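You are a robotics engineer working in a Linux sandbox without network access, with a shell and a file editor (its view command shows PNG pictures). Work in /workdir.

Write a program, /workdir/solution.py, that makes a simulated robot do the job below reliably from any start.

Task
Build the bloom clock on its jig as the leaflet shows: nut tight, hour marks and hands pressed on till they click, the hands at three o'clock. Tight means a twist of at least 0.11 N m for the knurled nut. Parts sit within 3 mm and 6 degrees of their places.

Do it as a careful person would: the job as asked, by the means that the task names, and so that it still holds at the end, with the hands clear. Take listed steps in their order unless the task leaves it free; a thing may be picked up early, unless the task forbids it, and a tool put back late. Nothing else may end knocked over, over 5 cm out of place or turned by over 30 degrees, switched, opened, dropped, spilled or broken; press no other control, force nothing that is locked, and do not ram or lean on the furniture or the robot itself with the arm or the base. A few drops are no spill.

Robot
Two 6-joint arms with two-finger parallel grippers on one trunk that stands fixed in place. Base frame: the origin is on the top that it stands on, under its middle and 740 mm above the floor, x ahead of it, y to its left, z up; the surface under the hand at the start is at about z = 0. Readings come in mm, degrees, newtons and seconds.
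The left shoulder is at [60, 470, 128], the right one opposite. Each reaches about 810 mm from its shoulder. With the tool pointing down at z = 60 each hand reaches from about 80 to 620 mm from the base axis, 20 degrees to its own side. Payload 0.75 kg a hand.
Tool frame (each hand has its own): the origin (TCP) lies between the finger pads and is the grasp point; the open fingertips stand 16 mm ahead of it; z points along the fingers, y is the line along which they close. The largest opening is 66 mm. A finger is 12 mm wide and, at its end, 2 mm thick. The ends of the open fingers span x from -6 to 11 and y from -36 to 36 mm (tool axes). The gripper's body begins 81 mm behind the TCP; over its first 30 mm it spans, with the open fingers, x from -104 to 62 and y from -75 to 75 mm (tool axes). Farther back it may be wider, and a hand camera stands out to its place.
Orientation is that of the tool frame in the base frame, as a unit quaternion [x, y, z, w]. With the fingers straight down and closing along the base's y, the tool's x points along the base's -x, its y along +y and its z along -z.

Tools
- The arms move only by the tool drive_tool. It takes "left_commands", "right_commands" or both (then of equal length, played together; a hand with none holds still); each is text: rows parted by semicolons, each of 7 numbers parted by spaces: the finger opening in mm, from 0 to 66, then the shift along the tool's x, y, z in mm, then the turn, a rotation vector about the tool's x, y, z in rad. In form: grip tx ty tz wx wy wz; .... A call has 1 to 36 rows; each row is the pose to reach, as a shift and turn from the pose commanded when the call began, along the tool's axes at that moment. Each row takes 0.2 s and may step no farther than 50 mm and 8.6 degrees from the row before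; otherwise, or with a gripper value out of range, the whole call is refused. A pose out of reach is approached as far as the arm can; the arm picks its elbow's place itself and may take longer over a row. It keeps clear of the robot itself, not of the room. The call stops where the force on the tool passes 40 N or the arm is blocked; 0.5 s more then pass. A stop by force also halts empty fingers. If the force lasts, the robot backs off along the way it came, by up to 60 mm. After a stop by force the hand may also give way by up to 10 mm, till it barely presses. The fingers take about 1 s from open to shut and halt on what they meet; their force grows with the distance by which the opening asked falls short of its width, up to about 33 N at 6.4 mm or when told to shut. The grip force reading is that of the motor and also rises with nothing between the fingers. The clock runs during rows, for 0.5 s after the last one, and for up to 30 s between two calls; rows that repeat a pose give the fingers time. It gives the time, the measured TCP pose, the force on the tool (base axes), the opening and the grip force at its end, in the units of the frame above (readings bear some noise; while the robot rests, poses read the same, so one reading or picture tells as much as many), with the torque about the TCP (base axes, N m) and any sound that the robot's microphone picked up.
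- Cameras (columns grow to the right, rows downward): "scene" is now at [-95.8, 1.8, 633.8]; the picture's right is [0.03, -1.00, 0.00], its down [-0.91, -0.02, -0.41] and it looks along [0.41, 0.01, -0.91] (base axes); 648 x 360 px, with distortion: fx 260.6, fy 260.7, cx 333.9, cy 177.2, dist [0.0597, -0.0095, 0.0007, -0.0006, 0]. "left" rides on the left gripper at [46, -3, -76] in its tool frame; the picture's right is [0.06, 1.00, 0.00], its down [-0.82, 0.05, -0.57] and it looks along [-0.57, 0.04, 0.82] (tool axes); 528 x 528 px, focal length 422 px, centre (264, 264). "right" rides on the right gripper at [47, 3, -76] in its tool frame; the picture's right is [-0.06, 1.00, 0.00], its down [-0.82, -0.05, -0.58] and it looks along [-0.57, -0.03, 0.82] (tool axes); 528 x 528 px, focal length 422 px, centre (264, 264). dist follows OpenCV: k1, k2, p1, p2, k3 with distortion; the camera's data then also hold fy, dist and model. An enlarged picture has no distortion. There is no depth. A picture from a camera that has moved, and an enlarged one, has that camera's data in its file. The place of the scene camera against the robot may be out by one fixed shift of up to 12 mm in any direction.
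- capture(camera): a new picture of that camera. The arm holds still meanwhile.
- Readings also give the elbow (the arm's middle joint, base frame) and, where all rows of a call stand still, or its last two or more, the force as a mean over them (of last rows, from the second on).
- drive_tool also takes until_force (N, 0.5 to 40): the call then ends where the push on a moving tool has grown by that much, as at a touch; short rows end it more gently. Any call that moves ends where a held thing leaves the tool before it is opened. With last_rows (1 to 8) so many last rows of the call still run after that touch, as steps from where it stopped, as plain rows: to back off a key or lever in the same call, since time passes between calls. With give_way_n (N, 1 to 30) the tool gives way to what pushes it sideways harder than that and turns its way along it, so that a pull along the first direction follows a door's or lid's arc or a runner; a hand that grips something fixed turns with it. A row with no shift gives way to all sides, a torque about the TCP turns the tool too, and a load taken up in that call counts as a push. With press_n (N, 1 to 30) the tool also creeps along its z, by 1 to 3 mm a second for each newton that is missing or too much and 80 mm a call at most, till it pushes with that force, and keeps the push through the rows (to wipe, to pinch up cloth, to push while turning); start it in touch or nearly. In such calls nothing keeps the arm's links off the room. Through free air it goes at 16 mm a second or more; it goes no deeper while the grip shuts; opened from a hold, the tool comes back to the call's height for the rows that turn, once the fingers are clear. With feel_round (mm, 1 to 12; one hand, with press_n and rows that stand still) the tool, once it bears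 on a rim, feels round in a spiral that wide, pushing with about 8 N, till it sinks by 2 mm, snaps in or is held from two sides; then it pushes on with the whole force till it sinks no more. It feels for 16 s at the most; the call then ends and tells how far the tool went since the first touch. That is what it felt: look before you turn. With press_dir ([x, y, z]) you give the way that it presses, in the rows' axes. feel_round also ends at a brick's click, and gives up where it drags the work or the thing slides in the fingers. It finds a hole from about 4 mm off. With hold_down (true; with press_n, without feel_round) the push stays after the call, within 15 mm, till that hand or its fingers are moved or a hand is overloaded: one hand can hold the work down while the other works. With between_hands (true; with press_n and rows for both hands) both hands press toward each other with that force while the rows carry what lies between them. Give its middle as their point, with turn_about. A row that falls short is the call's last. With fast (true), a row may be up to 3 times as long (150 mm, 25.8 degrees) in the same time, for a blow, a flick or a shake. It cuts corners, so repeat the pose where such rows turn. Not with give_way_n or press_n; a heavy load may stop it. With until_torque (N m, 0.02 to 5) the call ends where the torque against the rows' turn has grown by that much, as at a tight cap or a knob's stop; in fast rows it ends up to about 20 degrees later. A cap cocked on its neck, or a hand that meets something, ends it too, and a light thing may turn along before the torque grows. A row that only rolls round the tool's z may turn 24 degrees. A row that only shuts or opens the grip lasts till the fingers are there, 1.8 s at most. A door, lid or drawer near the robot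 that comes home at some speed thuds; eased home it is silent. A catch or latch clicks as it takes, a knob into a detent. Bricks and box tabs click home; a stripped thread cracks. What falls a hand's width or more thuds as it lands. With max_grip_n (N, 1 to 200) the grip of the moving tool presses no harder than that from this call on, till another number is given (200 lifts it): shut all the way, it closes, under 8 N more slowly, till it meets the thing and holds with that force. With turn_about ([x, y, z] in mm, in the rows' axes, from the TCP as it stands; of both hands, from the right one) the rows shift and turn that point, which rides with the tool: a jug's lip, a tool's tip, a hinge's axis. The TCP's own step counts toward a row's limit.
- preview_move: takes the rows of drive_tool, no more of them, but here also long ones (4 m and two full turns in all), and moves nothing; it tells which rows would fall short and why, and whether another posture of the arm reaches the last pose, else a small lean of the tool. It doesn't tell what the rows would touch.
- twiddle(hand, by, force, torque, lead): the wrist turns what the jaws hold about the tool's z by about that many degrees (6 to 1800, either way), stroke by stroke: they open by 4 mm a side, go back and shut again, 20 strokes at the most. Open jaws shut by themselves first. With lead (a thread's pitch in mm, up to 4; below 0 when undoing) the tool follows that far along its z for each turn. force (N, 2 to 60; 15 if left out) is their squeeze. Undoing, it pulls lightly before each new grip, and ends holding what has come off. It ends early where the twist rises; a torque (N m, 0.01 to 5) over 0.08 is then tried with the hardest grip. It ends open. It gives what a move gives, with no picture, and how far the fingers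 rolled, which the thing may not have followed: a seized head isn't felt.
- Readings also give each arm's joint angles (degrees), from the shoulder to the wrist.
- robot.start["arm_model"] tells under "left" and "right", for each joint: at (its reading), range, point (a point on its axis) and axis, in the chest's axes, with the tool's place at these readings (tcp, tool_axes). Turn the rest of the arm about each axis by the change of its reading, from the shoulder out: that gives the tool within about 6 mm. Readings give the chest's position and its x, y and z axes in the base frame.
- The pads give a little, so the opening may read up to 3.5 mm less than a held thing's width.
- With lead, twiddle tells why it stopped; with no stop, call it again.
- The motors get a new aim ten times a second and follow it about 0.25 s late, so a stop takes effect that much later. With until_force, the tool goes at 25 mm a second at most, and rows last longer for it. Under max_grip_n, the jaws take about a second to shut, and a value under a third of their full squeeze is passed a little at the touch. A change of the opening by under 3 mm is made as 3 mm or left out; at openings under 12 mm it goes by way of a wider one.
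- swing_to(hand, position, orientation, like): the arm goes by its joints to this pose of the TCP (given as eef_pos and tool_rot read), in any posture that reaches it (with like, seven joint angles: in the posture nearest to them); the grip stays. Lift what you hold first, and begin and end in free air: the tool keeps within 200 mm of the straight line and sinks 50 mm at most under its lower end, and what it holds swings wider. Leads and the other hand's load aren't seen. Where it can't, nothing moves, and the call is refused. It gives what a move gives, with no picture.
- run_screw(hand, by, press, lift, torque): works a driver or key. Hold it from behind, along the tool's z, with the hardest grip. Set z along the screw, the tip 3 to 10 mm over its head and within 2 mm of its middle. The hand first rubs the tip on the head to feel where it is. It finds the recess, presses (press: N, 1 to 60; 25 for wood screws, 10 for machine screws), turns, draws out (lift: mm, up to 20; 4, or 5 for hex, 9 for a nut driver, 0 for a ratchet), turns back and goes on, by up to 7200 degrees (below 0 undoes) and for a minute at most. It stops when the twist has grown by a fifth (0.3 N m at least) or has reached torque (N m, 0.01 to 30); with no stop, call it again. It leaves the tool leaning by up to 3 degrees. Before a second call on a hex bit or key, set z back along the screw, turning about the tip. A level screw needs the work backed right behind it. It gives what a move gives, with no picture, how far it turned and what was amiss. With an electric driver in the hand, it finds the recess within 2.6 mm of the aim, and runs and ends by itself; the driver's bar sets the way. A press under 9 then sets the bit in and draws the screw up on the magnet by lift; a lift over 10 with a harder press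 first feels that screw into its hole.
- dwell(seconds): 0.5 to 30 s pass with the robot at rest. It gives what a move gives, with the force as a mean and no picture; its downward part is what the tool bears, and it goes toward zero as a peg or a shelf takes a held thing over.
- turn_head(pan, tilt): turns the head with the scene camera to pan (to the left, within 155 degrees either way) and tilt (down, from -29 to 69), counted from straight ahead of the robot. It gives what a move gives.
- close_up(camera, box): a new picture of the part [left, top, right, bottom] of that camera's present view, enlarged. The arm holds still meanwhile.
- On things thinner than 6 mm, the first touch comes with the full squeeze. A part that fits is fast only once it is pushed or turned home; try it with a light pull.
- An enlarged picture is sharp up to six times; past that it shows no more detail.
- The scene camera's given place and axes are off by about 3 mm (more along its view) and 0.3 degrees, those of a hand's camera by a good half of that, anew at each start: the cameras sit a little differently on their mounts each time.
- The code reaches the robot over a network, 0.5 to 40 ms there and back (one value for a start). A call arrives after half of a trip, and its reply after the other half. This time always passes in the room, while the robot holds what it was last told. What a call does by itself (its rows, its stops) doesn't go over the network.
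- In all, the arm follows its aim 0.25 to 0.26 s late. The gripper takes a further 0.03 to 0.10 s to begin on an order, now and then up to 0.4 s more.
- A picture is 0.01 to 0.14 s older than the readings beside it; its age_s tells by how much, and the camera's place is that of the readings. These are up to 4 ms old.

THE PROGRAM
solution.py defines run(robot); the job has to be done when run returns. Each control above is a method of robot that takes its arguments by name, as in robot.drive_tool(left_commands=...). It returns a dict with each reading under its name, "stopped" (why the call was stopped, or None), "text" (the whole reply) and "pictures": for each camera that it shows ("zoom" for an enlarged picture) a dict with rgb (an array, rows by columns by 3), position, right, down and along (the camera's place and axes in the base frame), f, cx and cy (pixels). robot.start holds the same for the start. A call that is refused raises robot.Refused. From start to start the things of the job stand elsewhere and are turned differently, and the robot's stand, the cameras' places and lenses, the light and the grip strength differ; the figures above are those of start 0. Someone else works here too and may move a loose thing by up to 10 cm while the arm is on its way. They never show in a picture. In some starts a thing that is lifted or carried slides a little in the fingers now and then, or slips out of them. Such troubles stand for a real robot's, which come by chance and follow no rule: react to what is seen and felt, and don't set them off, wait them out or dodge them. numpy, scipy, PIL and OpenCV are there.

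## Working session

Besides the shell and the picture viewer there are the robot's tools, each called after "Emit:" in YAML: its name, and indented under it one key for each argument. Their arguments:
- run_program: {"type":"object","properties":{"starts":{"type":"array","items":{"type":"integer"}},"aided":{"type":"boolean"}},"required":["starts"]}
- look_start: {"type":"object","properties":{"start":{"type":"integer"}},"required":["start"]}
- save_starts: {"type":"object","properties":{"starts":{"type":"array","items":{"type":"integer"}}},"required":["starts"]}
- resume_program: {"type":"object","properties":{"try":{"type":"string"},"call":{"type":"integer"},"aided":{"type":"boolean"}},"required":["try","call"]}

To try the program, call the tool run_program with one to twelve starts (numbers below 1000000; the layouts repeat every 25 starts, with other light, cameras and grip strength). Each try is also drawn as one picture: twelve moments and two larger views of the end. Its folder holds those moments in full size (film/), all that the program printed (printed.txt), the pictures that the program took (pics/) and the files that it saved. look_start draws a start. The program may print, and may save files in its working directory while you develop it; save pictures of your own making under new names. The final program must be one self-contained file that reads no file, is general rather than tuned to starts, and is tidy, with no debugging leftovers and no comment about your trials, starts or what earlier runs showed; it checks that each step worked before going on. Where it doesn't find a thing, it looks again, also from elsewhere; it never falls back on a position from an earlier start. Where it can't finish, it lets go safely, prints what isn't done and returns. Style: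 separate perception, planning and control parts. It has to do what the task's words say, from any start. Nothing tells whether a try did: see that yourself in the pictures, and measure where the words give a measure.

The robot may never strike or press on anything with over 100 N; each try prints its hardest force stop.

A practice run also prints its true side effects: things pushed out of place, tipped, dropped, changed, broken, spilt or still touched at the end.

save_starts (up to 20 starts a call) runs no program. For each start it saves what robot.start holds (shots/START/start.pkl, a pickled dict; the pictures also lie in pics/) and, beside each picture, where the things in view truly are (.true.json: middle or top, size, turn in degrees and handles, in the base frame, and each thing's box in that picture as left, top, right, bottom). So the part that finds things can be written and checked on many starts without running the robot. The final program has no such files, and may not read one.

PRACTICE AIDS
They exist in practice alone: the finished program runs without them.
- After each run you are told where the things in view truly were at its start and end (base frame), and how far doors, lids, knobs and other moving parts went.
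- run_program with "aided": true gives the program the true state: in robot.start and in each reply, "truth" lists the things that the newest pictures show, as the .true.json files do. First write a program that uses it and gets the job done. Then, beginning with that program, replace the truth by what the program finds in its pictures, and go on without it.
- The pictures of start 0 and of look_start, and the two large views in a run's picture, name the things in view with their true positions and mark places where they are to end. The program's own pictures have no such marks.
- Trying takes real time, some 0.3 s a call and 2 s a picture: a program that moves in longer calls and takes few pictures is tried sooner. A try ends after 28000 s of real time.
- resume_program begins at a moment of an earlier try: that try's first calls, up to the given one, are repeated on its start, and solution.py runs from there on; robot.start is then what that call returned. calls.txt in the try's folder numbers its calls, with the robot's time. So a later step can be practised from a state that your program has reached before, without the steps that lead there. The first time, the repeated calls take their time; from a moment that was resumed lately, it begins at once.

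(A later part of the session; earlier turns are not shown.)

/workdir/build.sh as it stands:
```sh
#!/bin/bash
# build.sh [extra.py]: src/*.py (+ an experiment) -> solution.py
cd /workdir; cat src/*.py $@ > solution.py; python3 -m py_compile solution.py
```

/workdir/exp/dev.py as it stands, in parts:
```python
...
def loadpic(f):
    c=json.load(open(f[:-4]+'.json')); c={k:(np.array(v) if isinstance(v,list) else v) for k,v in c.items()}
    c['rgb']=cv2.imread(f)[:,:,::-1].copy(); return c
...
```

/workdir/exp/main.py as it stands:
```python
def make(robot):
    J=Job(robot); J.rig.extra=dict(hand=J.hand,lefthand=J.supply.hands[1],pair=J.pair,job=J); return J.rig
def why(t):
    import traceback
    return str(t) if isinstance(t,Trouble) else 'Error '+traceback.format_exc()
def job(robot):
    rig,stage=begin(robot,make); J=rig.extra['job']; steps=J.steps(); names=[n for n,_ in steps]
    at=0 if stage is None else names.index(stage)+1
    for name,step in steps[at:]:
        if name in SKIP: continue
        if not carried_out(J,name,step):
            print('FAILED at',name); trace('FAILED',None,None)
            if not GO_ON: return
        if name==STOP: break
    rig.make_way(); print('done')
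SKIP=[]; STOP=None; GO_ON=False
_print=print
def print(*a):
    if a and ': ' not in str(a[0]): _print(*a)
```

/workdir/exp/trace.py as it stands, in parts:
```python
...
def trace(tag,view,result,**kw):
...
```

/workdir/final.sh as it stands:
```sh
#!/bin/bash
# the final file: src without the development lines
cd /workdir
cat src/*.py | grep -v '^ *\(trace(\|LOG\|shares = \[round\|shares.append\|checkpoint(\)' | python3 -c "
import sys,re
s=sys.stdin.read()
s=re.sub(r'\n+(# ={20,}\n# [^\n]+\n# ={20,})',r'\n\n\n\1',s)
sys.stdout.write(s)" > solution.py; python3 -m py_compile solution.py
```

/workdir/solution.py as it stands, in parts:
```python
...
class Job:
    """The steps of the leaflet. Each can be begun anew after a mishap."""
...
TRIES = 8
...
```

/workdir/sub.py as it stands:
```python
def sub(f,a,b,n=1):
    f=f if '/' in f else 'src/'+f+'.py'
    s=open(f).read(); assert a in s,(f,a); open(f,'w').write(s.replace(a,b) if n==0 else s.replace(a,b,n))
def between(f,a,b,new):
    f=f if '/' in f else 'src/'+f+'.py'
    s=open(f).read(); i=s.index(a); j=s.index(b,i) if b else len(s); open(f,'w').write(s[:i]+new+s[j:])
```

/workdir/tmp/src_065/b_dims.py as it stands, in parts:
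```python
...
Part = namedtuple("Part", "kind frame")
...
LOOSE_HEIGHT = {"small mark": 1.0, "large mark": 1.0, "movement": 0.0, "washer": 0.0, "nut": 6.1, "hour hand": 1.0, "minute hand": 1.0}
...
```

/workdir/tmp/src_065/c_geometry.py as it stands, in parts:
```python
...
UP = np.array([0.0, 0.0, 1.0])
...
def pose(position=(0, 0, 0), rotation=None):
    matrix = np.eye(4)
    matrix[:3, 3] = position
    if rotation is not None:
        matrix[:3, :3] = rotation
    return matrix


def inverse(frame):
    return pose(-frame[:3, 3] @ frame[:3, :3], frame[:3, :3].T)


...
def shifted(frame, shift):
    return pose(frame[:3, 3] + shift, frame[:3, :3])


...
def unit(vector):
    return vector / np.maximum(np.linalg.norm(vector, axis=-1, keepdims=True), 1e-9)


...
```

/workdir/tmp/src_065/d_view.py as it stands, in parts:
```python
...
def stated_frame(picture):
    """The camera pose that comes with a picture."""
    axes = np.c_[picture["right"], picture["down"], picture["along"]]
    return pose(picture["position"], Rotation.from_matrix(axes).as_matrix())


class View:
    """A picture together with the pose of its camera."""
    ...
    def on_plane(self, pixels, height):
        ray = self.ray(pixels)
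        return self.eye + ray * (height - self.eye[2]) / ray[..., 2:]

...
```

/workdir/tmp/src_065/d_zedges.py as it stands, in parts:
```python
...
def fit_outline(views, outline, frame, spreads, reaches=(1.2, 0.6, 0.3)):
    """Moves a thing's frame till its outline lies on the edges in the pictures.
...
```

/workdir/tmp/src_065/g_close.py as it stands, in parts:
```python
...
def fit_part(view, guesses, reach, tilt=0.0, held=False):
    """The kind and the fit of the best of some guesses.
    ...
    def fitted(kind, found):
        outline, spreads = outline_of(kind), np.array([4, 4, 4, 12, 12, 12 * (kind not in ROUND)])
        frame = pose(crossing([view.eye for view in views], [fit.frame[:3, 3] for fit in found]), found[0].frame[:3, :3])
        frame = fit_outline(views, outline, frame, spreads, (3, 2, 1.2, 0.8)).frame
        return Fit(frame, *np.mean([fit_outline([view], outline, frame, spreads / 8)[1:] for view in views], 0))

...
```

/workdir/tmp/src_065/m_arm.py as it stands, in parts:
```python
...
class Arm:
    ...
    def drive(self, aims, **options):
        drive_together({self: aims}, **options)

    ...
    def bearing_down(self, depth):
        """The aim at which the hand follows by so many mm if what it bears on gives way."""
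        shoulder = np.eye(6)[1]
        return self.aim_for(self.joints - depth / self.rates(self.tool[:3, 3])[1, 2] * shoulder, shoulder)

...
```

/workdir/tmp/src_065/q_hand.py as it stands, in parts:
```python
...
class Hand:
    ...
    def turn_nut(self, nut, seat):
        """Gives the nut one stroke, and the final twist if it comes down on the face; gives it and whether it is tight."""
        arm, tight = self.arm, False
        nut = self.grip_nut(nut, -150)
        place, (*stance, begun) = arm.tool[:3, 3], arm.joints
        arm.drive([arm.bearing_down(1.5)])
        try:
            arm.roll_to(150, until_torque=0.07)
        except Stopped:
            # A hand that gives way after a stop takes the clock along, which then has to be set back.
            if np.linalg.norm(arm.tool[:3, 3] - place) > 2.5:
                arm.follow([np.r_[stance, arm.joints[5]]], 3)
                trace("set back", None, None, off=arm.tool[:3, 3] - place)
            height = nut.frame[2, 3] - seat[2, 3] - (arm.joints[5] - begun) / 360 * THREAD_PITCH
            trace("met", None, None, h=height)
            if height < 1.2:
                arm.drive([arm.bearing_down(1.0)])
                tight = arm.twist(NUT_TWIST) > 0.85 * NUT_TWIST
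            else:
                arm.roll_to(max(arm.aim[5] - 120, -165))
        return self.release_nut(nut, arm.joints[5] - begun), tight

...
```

View /workdir/tmp/a.png

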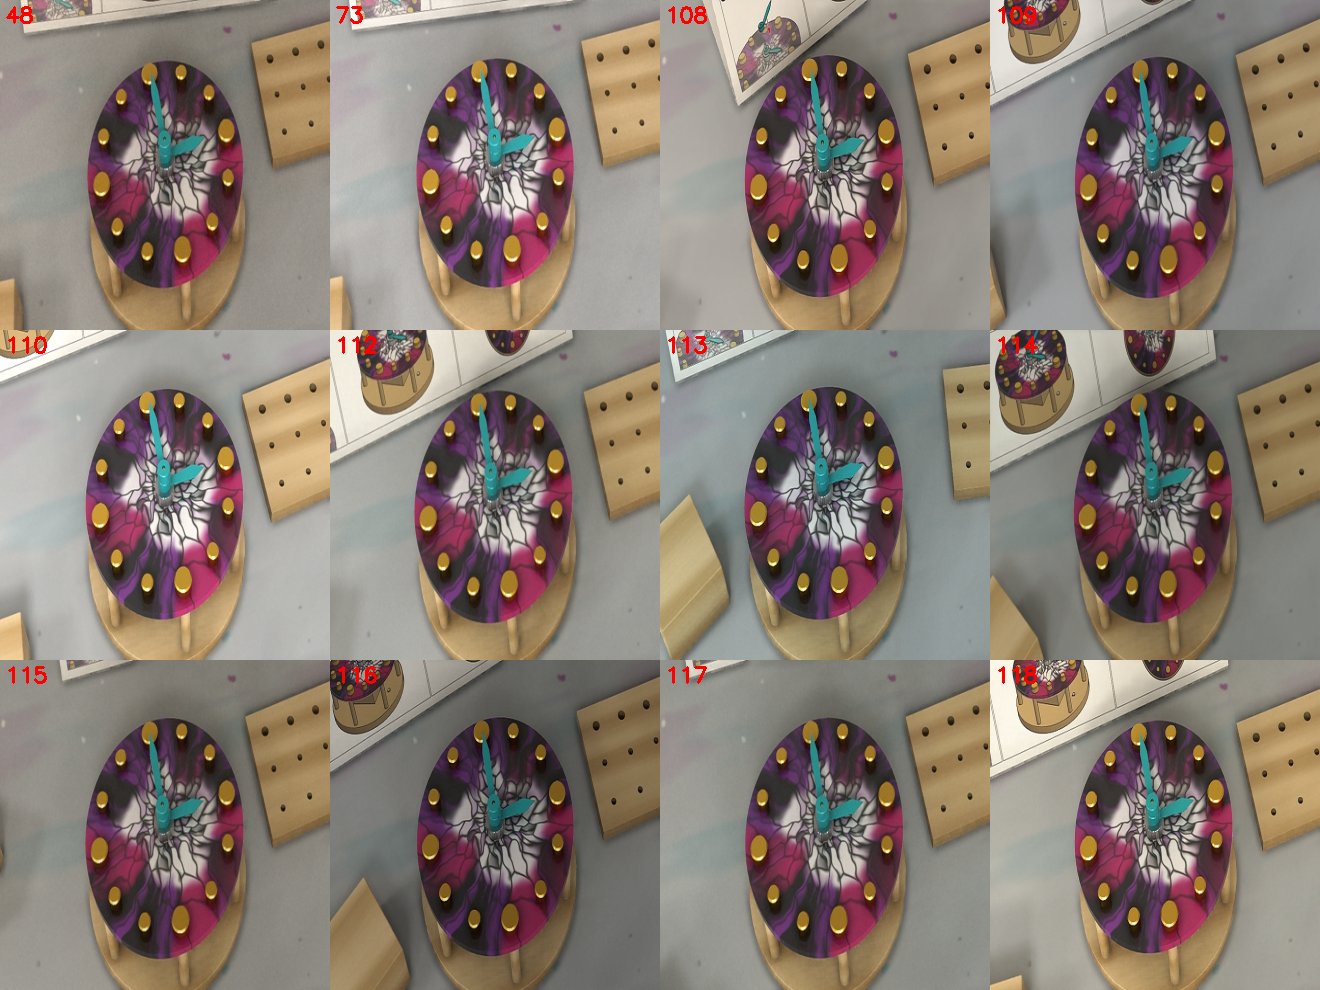

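```bash
cd /workdir; ls runs/065_start119/pics/*.png | wc -l; ls runs/065_start119/pics/*.png | xargs -n1 basename | sed 's/.png//' | sort -n | awk -F_ '$1>80 && $1<260 {printf "%s ",$1}' | cut -c1-900; echo; ls runs/065_start119/pics/*.png | xargs -n1 basename | sort -n | sed -n '1,3p;$p'
```

```text
574
081 082 083 084 085 086 087 088 089 090 091 092 094 097 098 099 100 101 102 103 104 105 106 107 108 109 110 111 112 114 117 120 121 122 123 124 125 126 127 128 129 130 131 132 133 134 135 137 140 148 150 164 166 167 168 169 170 171 172 173 174 175 176 177 178 179 180 181 183 185 195 198 199 216 218 219 220 221 222 223 224 225 226 227 228 229 230 231 232 233 234 235 236 239 246 248 251 253 255 257 259 

000_left.png
000_right.png
000_scene.png
2832_zoom.png
```

```bash
cd /workdir; python3 - <<'E'
import cv2,glob,numpy as np
ims=[]
for n in (114,117,137,140,148,150,164,216):
    f=glob.glob(f'/workdir/runs/065_start119/pics/{n:03d}_*.png')[0]
    im=cv2.imread(f); im=(255*(im/255.)**(1/1.5)).astype(np.uint8); im=cv2.resize(im,(300,300),interpolation=cv2.INTER_AREA); cv2.putText(im,str(n),(5,22),0,0.7,(0,0,255),2); ims.append(im)
cv2.imwrite('/workdir/tmp/a.png',np.vstack([np.hstack(ims[i:i+4]) for i in (0,4)]))
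E
```

```text
(no output)
```

View /workdir/tmp/a.png

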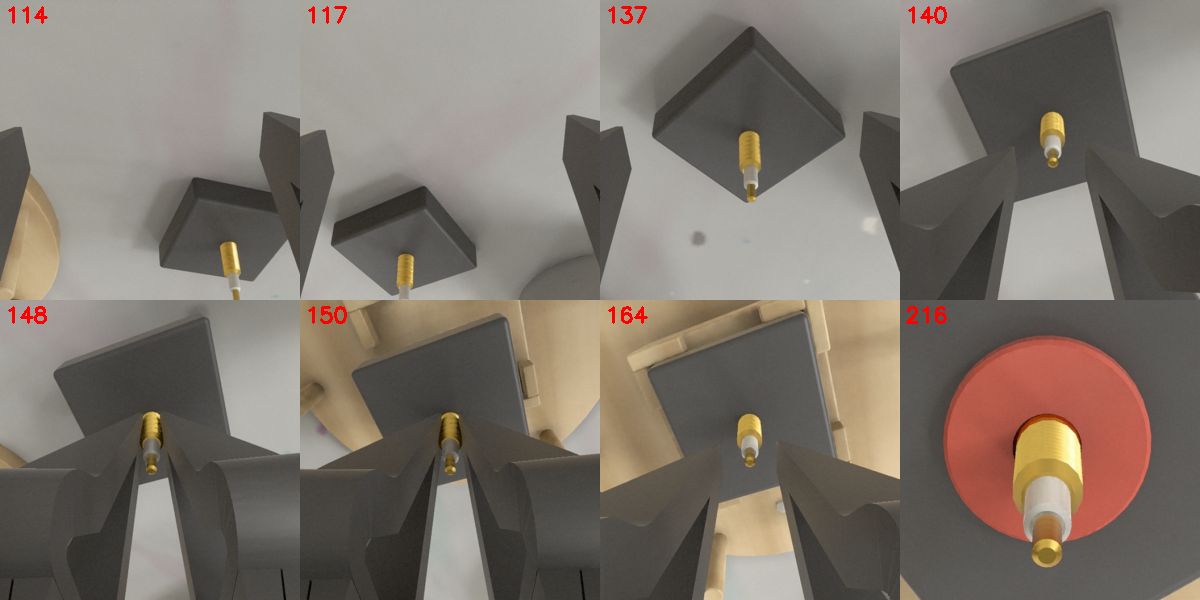

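```bash
cd /workdir; grep swing_to runs/065_start119/calls.txt | awk '{printf "%s/%d ",$1,$2}' | cut -c1-700; echo; grep " capture" runs/065_start119/calls.txt | awk '{printf "%s/%d ",$1,$2}' | cut -c1-300; echo; python3 - <<'E'
import cv2,glob,numpy as np
fs=sorted(glob.glob('/workdir/runs/065_start119/pics/*_zoom.png'),key=lambda f:int(f.split('/')[-1].split('_')[0]))
num=lambda f:int(f.split('/')[-1].split('_')[0])
fs=[f for f in fs if num(f)>300]
print([num(f) for f in fs[:75]])
sel=[f for i,f in enumerate(fs) if i in (0,2,4,5,6,7,12,19,20,33,40,47,48,49,50,52,54,56)]
ims=[]
for f in sel:
    im=cv2.imread(f); im=(255*(im/255.)**(1/1.4)).astype(np.uint8); im=cv2.resize(im,(220,220),interpolation=cv2.INTER_AREA); cv2.putText(im,str(num(f)),(5,22),0,0.7,(0,255,255),2); ims.append(im)
cv2.imwrite('/workdir/tmp/a.png',np.vstack([np.hstack(ims[i:i+6]) for i in (0,6,12)]))
E
```

```text
1/0 5/3 363/479 374/491 383/501 394/513 406/528 417/543 428/557 442/577 453/590 463/603 475/617 486/630 496/643 506/656 517/669 527/681 538/695 550/709 561/723 571/735 582/748 598/770 610/786 621/796 631/805 642/815 654/827 665/838 676/850 685/860 695/871 709/887 720/901 730/914 742/929 756/950 767/964 780/983 792/998 804/1010 819/1026 830/1037 888/1147 940/1240 994/1335 1056/1437 1113/1538 1170/1636 1225/1733 1290/1839 1355/1945 1424/2055 1478/2149 1542/2253 1601/2356 1668/2467 1722/2564 1781/2666 1835/2762 1900/2869 1960/2970 2018/3073 2086/3184 2151/3291 2218/3402 2283/3509 2348/3618 2409/3721 2470/3825 2532/3929 2599/4037 2659/4137 2719/4238 2790/4351 

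10/6 12/7 62/108 64/108 83/116 104/139 146/194 194/246 210/247 253/312 846/1059 859/1080 877/1125 899/1161 914/1184 929/1218 952/1256 966/1278 981/1312 1009/1354 1028/1382 1045/1417 1072/1458 1087/1481 1102/1515 1127/1555 1140/1576 1157/1612 1185/1655 1199/1677 1214/1711 1237/1748 1256/1776 1277/181

[301, 307, 310, 311, 321, 325, 335, 342, 354, 364, 378, 385, 394, 403, 415, 424, 435, 448, 459, 473, 486, 497, 507, 520, 531, 542, 552, 563, 574, 585, 598, 609, 619, 634, 648, 659, 671, 681, 692, 704, 716, 727, 736, 746, 761, 772, 782, 797, 810, 820, 835, 846, 859, 874, 897, 900, 910, 913, 919, 921, 928, 932, 950, 953, 965, 968, 973, 980, 984, 1003, 1006, 1017, 1020, 1025, 1032]
```

View /workdir/tmp/a.png

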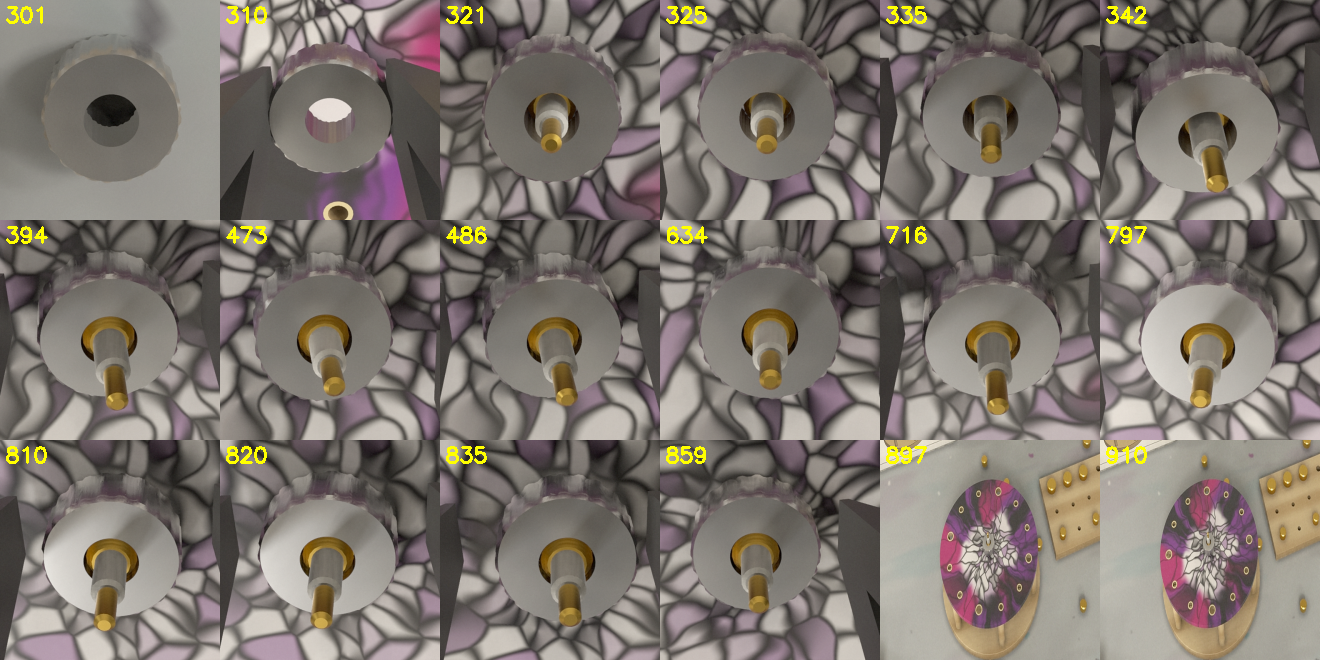

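```bash
cd /workdir
cat > exp/nut.py <<'E'
STOP='screwing the nut down'; TRIES=1
_sn=Job.screw_nut
def _snl(self,*a):
    trace('seat',None,None,m=self.movement[:3,3],face=self.bench.face[:3,3],nut=self.bench.fitted[-1].frame[:3,3]); return _sn(self,*a)
Job.screw_nut=_snl
E
./build.sh exp/trace.py exp/main.py exp/nut.py; sed -n '/^def fit_part/,/^def measure_part/p;/^def locate_shaft/,/^def [a-z]*_[a-z]*(/p' src/g_close.py | head -60
```

```text
def locate_shaft(view, movement, lowest):
    """The movement's frame, shifted level to where its shaft is seen, which is bare from a height upward."""
    outline, middle = partial(shaft_outline, lowest), (lowest + height_of("movement")) / 2
    seen = apply(search_outline(view, outline, movement, 4, 0.4).frame, middle * UP)
    frame = pose(view.on_plane(view.project(seen), movement[2, 3] + middle) - middle * UP, movement[:3, :3])
    frame, share, _ = fit_outline([view], outline, frame, (1, 1, 0, 0, 0, 0), (0.8, 0.5, 0.3))
    trace("shaft", view, Part("movement", frame), part=Part("movement", movement), share=share)
    if share < 0.5:
        raise Trouble("the movement's shaft is not to be seen")
    return frame


def kinds_like(kind):
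def fit_part(view, guesses, reach, tilt=0.0, held=False):
    """The kind and the fit of the best of some guesses.

    The part is sought within reach across the line of sight, and its axis within the tilt.
    Unless it is held, it keeps the height that was guessed.
    """
    found = [(search_outline(view, outline_of(guess.kind), guess.frame, reach), guess) for guess in guesses]
    found.sort(key=lambda item: -evidence(item[0]))
    fits = []
    for (frame, _, _), (kind, guess) in found[:4]:
        if not held:
            frame = pose(view.on_plane(view.project(frame[:3, 3]), guess[2, 3]), frame[:3, :3])
        lean = max(tilt, 5.0 if abs(frame[2, 2]) < 0.9 and len(guesses) > 1 else 0.0)
        spin = 0.0 if kind in ROUND else 3.0
        fits.append((kind, fit_outline([view], outline_of(kind), frame, (2, 2, 2 * held, lean, lean, spin))))
    LOG[:] = [(round(f.share, 2), k[:2], round(angle_between(f.frame[:3, 2], UP))) for k, f in fits]
    return max(fits, key=lambda item: evidence(item[1]))


def measure_part(view, guesses, reach, tilt=0.0, held=False):
```

Emit:
run_program:
  starts: [119]

```text
start 119: the program ran to its end; ended at 409 s after 319 calls; force stops 0; side effects: none; picture: runs/066_start119/film.png
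truly, at the start (base frame, mm): clock movement middle [148.0, -87.0, 25.0], turned -32.0 degrees; rubber washer middle [353.0, -357.0, 23.0], turned -90.0 degrees; painted clock face middle [224.0, 201.0, 48.0], turned -112.0 degrees; knurled nut middle [169.0, -217.0, 5.0], turned -167.0 degrees; large hour mark middle [389.0, -211.0, 14.0], turned -90.0 degrees; small hour mark middle [317.0, -211.0, 14.0], turned -90.0 degrees; small hour mark middle [474.0, -84.0, 7.0], turned -80.0 degrees; large hour mark middle [389.0, -247.0, 14.0], turned -90.0 degrees; small hour mark middle [317.0, -283.0, 14.0], turned -90.0 degrees; small hour mark middle [222.0, -219.0, 7.0], turned 60.0 degrees; large hour mark middle [389.0, -283.0, 14.0], turned -90.0 degrees; small hour mark middle [425.0, -121.0, 7.0], turned -91.0 degrees; small hour mark middle [321.0, -162.0, 7.0], turned -162.0 degrees; large hour mark middle [441.0, -313.0, 7.0], turned -24.0 degrees; small hour mark middle [197.0, -306.0, 7.0], turned -89.0 degrees; small hour mark middle [260.0, -344.0, 6.0], turned -63.0 degrees
truly, at the end (base frame, mm): clock movement middle [309.0, -59.0, 65.0], turned -90.0 degrees; painted clock face middle [309.0, -59.0, 62.0], turned -86.0 degrees; knurled nut middle [309.0, -59.0, 70.0], turned -169.0 degrees; large hour mark middle [389.0, -211.0, 14.0], turned -90.0 degrees; small hour mark middle [317.0, -211.0, 14.0], turned -90.0 degrees; large hour mark middle [389.0, -247.0, 14.0], turned -90.0 degrees; small hour mark middle [317.0, -283.0, 14.0], turned -90.0 degrees; small hour mark middle [222.0, -219.0, 7.0], turned 60.0 degrees; large hour mark middle [389.0, -283.0, 14.0], turned -90.0 degrees; small hour mark middle [321.0, -162.0, 7.0], turned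 -162.0 degrees; large hour mark middle [441.0, -313.0, 7.0], turned -24.0 degrees; small hour mark middle [197.0, -306.0, 7.0], turned -89.0 degrees; small hour mark middle [260.0, -344.0, 6.0], turned -63.0 degrees; hour hand middle [297.0, -416.0, 4.0], turned -138.0 degrees; minute hand middle [206.0, -383.0, 4.0], turned 140.0 degrees; oak frame strip middle [312.0, 359.0, 11.0], turned 180.0 degrees
done
```

```bash
cd /workdir; cp tmp/final_065.py solution.py; grep " nut \| seat \| met \|left nut" runs/066_start119/trace.txt | cut -c1-150 | tail -12; python3 - <<'E'
import glob,re,numpy as np
# how the nut's measured height differs from the height by count of strokes
for name,pat in (('first',0),):
    E=[]
    for f in sorted(glob.glob('runs/04[367]_*/trace.txt')+glob.glob('runs/05[045]_*/trace.txt')+glob.glob('runs/06[46]_*/trace.txt')):
        z=[float(m[1].split()[2]) for m in re.finditer(r' nut nut \[([^\]]*)\]',open(f).read())]
        if len(z)>=6: E.append(np.array(z[:6])-(71.1-np.arange(6)*5/6))
    E=np.array(E); print(len(E),'mean',E.mean(0).round(2),'sd',E.std(0).round(2),'max',E.max(0).round(2),'min',E.min(0).round(2))
E
```

```text
 41 t=273 held nut [ 169.54 -220.13   27.18] tilt 0.5 [0.97, 0.97, 0.97] d=[-0.41 -0.04  0.07] [-0.08  0.39  0.  ]
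 42 t=276 held nut [317.1  -48.27 104.26] tilt 0.7 [0.98, 0.98, 0.98] d=[ 0.13  0.11 -0.14] [-0.32 -0.6  -0.  ]
 47 t=292 left nut [308.94 -64.13  71.1 ] tilt 0.0 [(0.88, 'nu', 0)] d=[ 0.44 -0.72 -0.  ] [0. 0. 0.]
== checkpoint nut call 254 t=292.8
 48 t=292 seat m=[308.5  -63.41  40.  ] face=[308.42 -63.41  65.  ] nut=[308.94 -64.13  71.1 ]
 49 t=299 nut nut [308.91 -63.46  71.08] tilt 0.1 [(0.88, 'nu', 0)] d=[-0.04  0.67 -0.02] [-0.08  0.08 -0.  ]
 51 t=318 nut nut [309.52 -62.78  70.11] tilt 0.2 [(0.97, 'nu', 0)] d=[ 0.61  0.68 -0.13] [0.23 0.02 0.  ]
 53 t=333 nut nut [309.61 -62.66  69.24] tilt 0.3 [(0.92, 'nu', 0)] d=[ 0.09  0.12 -0.04] [-0.25  0.17 -0.  ]
 55 t=348 nut nut [309.58 -62.74  68.58] tilt 0.2 [(0.91, 'nu', 0)] d=[-0.02 -0.08  0.17] [ 0.02 -0.04 -0.  ]
 57 t=362 nut nut [309.55 -62.88  67.65] tilt 0.1 [(0.94, 'nu', 0)] d=[-0.03 -0.15 -0.1 ] [ 0.1  -0.13  0.  ]
 59 t=381 nut nut [309.48 -62.77  66.68] tilt 0.2 [(0.95, 'nu', 0)] d=[-0.07  0.12 -0.14] [ 0.1  0.1 -0. ]
== checkpoint screwing the nut down call 318 t=404.1
46 mean [ 0.08 -0.03  0.16  0.12  0.11  0.07] sd [0.21 0.21 0.82 0.73 0.73 0.45] max [0.54 0.35 4.46 4.6  4.58 1.74] min [-0.43 -0.51 -0.47 -0.62 -0.55 -0.46]
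```

```bash
cd /workdir; sed -n '/^class View/,/def project/p' src/d_view.py | head -30; sed -n '/def close/,/return/p;/def view/,/return/p' src/n_cameras.py | head -32; grep -n "def shaft_outline" -A5 src/*.py; grep -n "^def fit_outline" -A3 src/*.py
```

```text
class View:
    """A picture together with the pose of its camera."""

    def __init__(self, picture, frame):
        self.rgb = np.asarray(picture["rgb"], np.float32)
        self.size = np.array(self.rgb.shape[1::-1])
        self.focal = np.array([picture["f"], picture.get("fy", picture["f"])], float)
        self.centre = np.array([picture["cx"], picture["cy"]], float)
        self.lens = picture.get("dist")
        self.stated = stated_frame(picture)
        self.frame = frame
        self.covers = []
        self.channels = {}

    @property
    def eye(self):
        return self.frame[:3, 3]

    def depth(self, points):
        return (np.asarray(points, float) - self.eye) @ self.frame[:3, 2]

    def scale(self, point):
        """Pixels per mm at a point."""
        return self.focal[0] / max(self.depth(point), 1.0)

    def project(self, points):
    def view_of(self, name, picture):
        if name == "scene":
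            view = View(picture, stated_frame(picture) @ self.calibration.mounts[name])
        else:
            arm = self.arms[name]
            view = View(picture, arm.tool @ self.calibration.mounts[name])
            for corners in finger_covers(arm.opening):
                view.cover(apply(arm.tool, corners))
        view.rgb *= self.casts[name].mean() / self.casts[name]
        return view
    def close(self, name, point, radius):
        """An enlarged picture of a ball round a point."""
        present = self.present(name)
        size = present.size * np.clip(2 * radius * present.scale(point) / present.size[1], 1 / 6, 1)
        return self.enlarged(name, np.clip(present.project(point) - size / 2, 0, present.size - size), size)
src/g_close.py:88:def shaft_outline(lowest, view, frame):
src/g_close.py-89-    """The movement's threaded bush, its white sleeve and its pin, from a height upward."""
src/g_close.py-90-    images = goldness(view), view.channel(-0.6, 0, 1.3), goldness(view)
src/g_close.py-91-    shown = [(image, turned_body([(radius, max(height, lowest)) for radius, height in piece]))
src/g_close.py-92-             for image, piece in zip(images, PIECES["movement"]) if piece[-1][1] > lowest + 1]
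src/g_close.py-93-    return [(image, silhouette_edges(view, frame, body, 0.6, [above for _, above in shown[index + 1:]]))
src/d_zedges.py:88:def fit_outline(views, outline, frame, spreads, reaches=(1.2, 0.6, 0.3)):
src/d_zedges.py-89-    """Moves a thing's frame till its outline lies on the edges in the pictures.
src/d_zedges.py-90-
src/d_zedges.py-91-    The spreads tell how far it may shift along each axis of the base frame, and turn about each of its own.
```

```bash
cd /workdir; cat > tmp/nutrel.py <<'E'
exec(open('/workdir/exp/dev.py').read())
def rel(f):
    c=loadpic(f); v=View(c,stated_frame(c)); v.rgb*=v.rgb.mean()/v.rgb.mean((0,1))*0+1
    ray=unit(v.on_plane(v.size/2,70)-v.eye); best=None
    for d in np.arange(85,150,3.):
        g=Part('nut',pose(v.eye+d*ray-4.5*UP)); k,fit=fit_part(v,[g],4,3.0,True)
        if best is None or fit.share>best[0].share: best=(fit,d)
    fit=best[0]; nut=fit.frame; S=[]
    for h in np.arange(-1,7.1,0.5):
        fr,sh,_=fit_outline([v],partial(shaft_outline,36+h),nut@pose(-(25+h)*UP),(0.2,0.2,0.6,0,0,0),(0.6,0.3))
        S.append((sh,(inverse(fr)@nut)[2,3]-25))
    sh,h=max(S); return f'{f.split("/")[-1][:-9]}: h={h:.1f} ({fit.share:.2f},{sh:.2f})'
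for run,ns in (('065_start119',(325,335,354,378,385,394,403,473,634,797)),):
    print(run,' | '.join(rel(f'runs/{run}/pics/{n:03d}_zoom.png') for n in ns))
tag=sorted(glob.glob('runs/066_start119/pics/*_zoom.png'),key=lambda f:int(f.split('/')[-1].split('_')[0]))[-6:]
print('066',' | '.join(rel(f) for f in tag))
E
time python3 tmp/nutrel.py; awk '$1>=344 && $1<=385 {printf "%s/%.1f/%s ", $1,$2,substr($4,1,2)}' runs/065_start119/calls.txt | sed 's/\/dr//g'
```

```text
065_start119 325: h=6.1 (0.94,1.00) | 335: h=5.9 (0.95,0.89) | 354: h=3.2 (0.89,0.78) | 378: h=1.7 (0.92,0.78) | 385: h=0.7 (0.95,0.77) | 394: h=-0.1 (0.95,0.78) | 403: h=-0.4 (0.98,0.85) | 473: h=-0.1 (0.92,0.95) | 634: h=-0.6 (0.81,0.99) | 797: h=-0.0 (0.95,0.84)
066 286: h=6.1 (0.95,1.00) | 296: h=5.7 (0.94,1.00) | 306: h=4.1 (0.97,0.85) | 315: h=3.1 (0.98,0.85) | 324: h=3.6 (0.89,0.69) | 337: h=1.3 (0.92,0.79)
344/444.1/cl 345/445.3 346/446.0 347/452.8 348/453.5 349/454.6 350/458.0 351/458.0/cl 352/459.2 353/460.3 354/461.0 355/469.0 356/469.7 357/470.8 358/474.2 359/474.2/cl 360/475.3 361/476.1 362/478.6 363/479.4/sw 364/480.9 365/481.6 366/482.8 367/483.5 368/483.5/cl 369/484.7 370/485.8 371/487.0 372/487.7 373/490.4 374/491.1/sw 375/492.6 376/493.4 377/494.5 378/495.4 379/495.4/cl 380/496.7 381/497.6 382/500.3 383/501.1/sw 384/502.6 385/503.3 
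real	0m11.571s
user	0m11.545s
sys	0m0.121s
```

```bash
cd /workdir; cat > tmp/ed.py <<'E'
from sub import *
sub('q_hand','''            if height < 1.2:
                arm.drive([arm.bearing_down(1.0)])''','''            if height < LOOSE_HEIGHT["nut"] / 2:
                arm.drive([arm.bearing_down(1.0)])''')
sub('q_hand','''        """Gives the nut one stroke, and the final twist if it comes down on the face; gives it and whether it is tight."""
''','''        """Gives the nut one stroke, and gives it and whether it is tight.

        If it stops low on its thread, it is on the face and gets the final twist; if high, it binds and is turned back.
        """
''')
E
PYTHONPATH=. python3 tmp/ed.py; cat > exp/nut.py <<'E'
STOP='tightening the nut'
_sn=Job.screw_nut
def _snl(self,*a):
    m=self.movement; self.movement=shifted(m,-1.9*UP)
    try: return _sn(self,*a)
    finally: self.movement=m
Job.screw_nut=_snl
E
./build.sh exp/trace.py exp/main.py exp/nut.py
```

```text
(no output)
```

Emit:
run_program:
  starts: [119,116]

```text
start 119: the program ran to its end; ended at 557 s after 401 calls; force stops 0; side effects: none; picture: runs/067_start119/film.png
truly, at the start (base frame, mm): clock movement middle [148.0, -87.0, 25.0], turned -32.0 degrees; rubber washer middle [353.0, -357.0, 23.0], turned -90.0 degrees; painted clock face middle [224.0, 201.0, 48.0], turned -112.0 degrees; knurled nut middle [169.0, -217.0, 5.0], turned -167.0 degrees; large hour mark middle [389.0, -211.0, 14.0], turned -90.0 degrees; small hour mark middle [317.0, -211.0, 14.0], turned -90.0 degrees; small hour mark middle [474.0, -84.0, 7.0], turned -80.0 degrees; large hour mark middle [389.0, -247.0, 14.0], turned -90.0 degrees; small hour mark middle [317.0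, -283.0, 14.0], turned -90.0 degrees; small hour mark middle [222.0, -219.0, 7.0], turned 60.0 degrees; large hour mark middle [389.0, -283.0, 14.0], turned -90.0 degrees; small hour mark middle [425.0, -121.0, 7.0], turned -91.0 degrees; small hour mark middle [321.0, -162.0, 7.0], turned -162.0 degrees; large hour mark middle [441.0, -313.0, 7.0], turned -24.0 degrees; small hour mark middle [197.0, -306.0, 7.0], turned -89.0 degrees; small hour mark middle [260.0, -344.0, 6.0], turned -63.0 degrees
truly, at the end (base frame, mm): clock movement middle [308.0, -60.0, 65.0], turned -91.0 degrees; painted clock face middle [308.0, -60.0, 62.0], turned -90.0 degrees; knurled nut middle [308.0, -60.0, 69.0], turned -176.0 degrees; large hour mark middle [389.0, -211.0, 14.0], turned -90.0 degrees; small hour mark middle [317.0, -211.0, 14.0], turned -90.0 degrees; small hour mark middle [474.0, -84.0, 7.0], turned -80.0 degrees; large hour mark middle [389.0, -247.0, 14.0], turned -90.0 degrees; small hour mark middle [317.0, -283.0, 14.0], turned -90.0 degrees; small hour mark middle [222.0, -219.0, 7.0], turned 60.0 degrees; large hour mark middle [389.0, -283.0, 14.0], turned -90.0 degrees; small hour mark middle [425.0, -121.0, 7.0], turned -91.0 degrees; small hour mark middle [321.0, -162.0, 7.0], turned -162.0 degrees; large hour mark middle [441.0, -313.0, 7.0], turned -24.0 degrees; small hour mark middle [197.0, -306.0, 7.0], turned -89.0 degrees; small hour mark middle [260.0, -344.0, 6.0], turned -63.0 degrees; hour hand middle [297.0, -416.0, 4.0], turned -138.0 degrees
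done

start 116: the program ran to its end; ended at 590 s after 448 calls; force stops 0; side effects: none; picture: runs/067_start116/film.png
truly, at the start (base frame, mm): clock movement middle [470.0, -237.0, 25.0], turned -165.0 degrees; rubber washer middle [357.0, -359.0, 23.0], turned -91.0 degrees; painted clock face middle [278.0, 109.0, 48.0], turned -62.0 degrees; knurled nut middle [112.0, -159.0, 5.0], turned -77.0 degrees; large hour mark middle [402.0, -185.0, 8.0], turned 176.0 degrees; small hour mark middle [323.0, -248.0, 14.0], turned -91.0 degrees; large hour mark middle [395.0, -250.0, 14.0], turned -91.0 degrees; small hour mark middle [221.0, -149.0, 7.0], turned -107.0 degrees; small hour mark middle [214.0, -209.0, 7.0], turned 90.0 degrees; large hour mark middle [394.0, -286.0, 14.0], turned -91.0 degrees; small hour mark middle [360.0, -213.0, 14.0], turned -91.0 degrees; small hour mark middle [290.0, -276.0, 6.0], turned -91.0 degrees; large hour mark middle [394.0, -322.0, 14.0], turned -91.0 degrees; small hour mark middle [358.0, -285.0, 14.0], turned -91.0 degrees; small hour mark middle [264.0, -263.0, 7.0], turned -100.0 degrees; hour hand middle [151.0, -228.0, 4.0], turned -67.0 degrees
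truly, at the end (base frame, mm): clock movement middle [308.0, -60.0, 65.0], turned 179.0 degrees; painted clock face middle [309.0, -60.0, 62.0], turned -91.0 degrees; knurled nut middle [308.0, -60.0, 69.0], turned -111.0 degrees; large hour mark middle [402.0, -186.0, 8.0], turned 176.0 degrees; small hour mark middle [350.0, -158.0, 7.0], turned 154.0 degrees; small hour mark middle [323.0, -248.0, 14.0], turned -91.0 degrees; large hour mark middle [395.0, -250.0, 14.0], turned -91.0 degrees; small hour mark middle [221.0, -149.0, 7.0], turned -107.0 degrees; small hour mark middle [214.0, -209.0, 7.0], turned 90.0 degrees; large hour mark middle [394.0, -286.0, 14.0], turned -91.0 degrees; small hour mark middle [360.0, -213.0, 14.0], turned -91.0 degrees; small hour mark middle [290.0, -276.0, 6.0], turned -91.0 degrees; large hour mark middle [394.0, -322.0, 14.0], turned -91.0 degrees; small hour mark middle [358.0, -285.0, 14.0], turned -91.0 degrees; small hour mark middle [264.0, -263.0, 7.0], turned -100.0 degrees; hour hand middle [151.0, -228.0, 4.0], turned -67.0 degrees
done
```

```bash
cd /workdir; for s in 119 116; do echo "== $s"; grep " met \|square\|TROUBLE" runs/067_start$s/trace.txt | cut -c1-90; grep twist runs/067_start$s/trace.txt | tail -1 | cut -c1-90; done; ./final.sh; python3 tmp/lint.py; cp solution.py tmp/final_068.py; rm -rf tmp/src_068; cp -r src tmp/src_068; diff tmp/final_065.py solution.py; grep -n "trace\|checkpoint\|open(\|LOG" solution.py
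```

```text
== 119
 65 t=436 met h=2.11
 77 t=459 square yaw=8.05
 83 t=518 square yaw=0.05
 86 t=539 met h=2.05
 94 t=556 square yaw=-0.33
 93 t=548 twist q=40.05 tq=[-0.05  0.02  0.28]
== 116
 18 t=207 TROUBLE why=an arm was stopped: stopped in row 14 (right hand): the held thing l
 35 t=262 TROUBLE why=the washer does not go into its place
 90 t=569 met h=1.65
 98 t=589 square yaw=-1.46
 97 t=578 twist q=-78.61 tq=[ 0.08 -0.09  0.29]
unused top ['run']
unused attrs set()
finger_outline unused ['frame']  
move unused [] UNDEFINED ['SQUEEZE']
long []
blank3 []
[]
2532c2532,2535
<         """Gives the nut one stroke, and the final twist if it comes down on the face; gives it and whether it is tight."""
---
>         """Gives the nut one stroke, and gives it and whether it is tight.
> 
>         If it stops low on its thread, it is on the face and gets the final twist; if high, it binds and is turned back.
>         """
2544c2547
<             if height < 1.2:
---
>             if height < LOOSE_HEIGHT["nut"] / 2:
```

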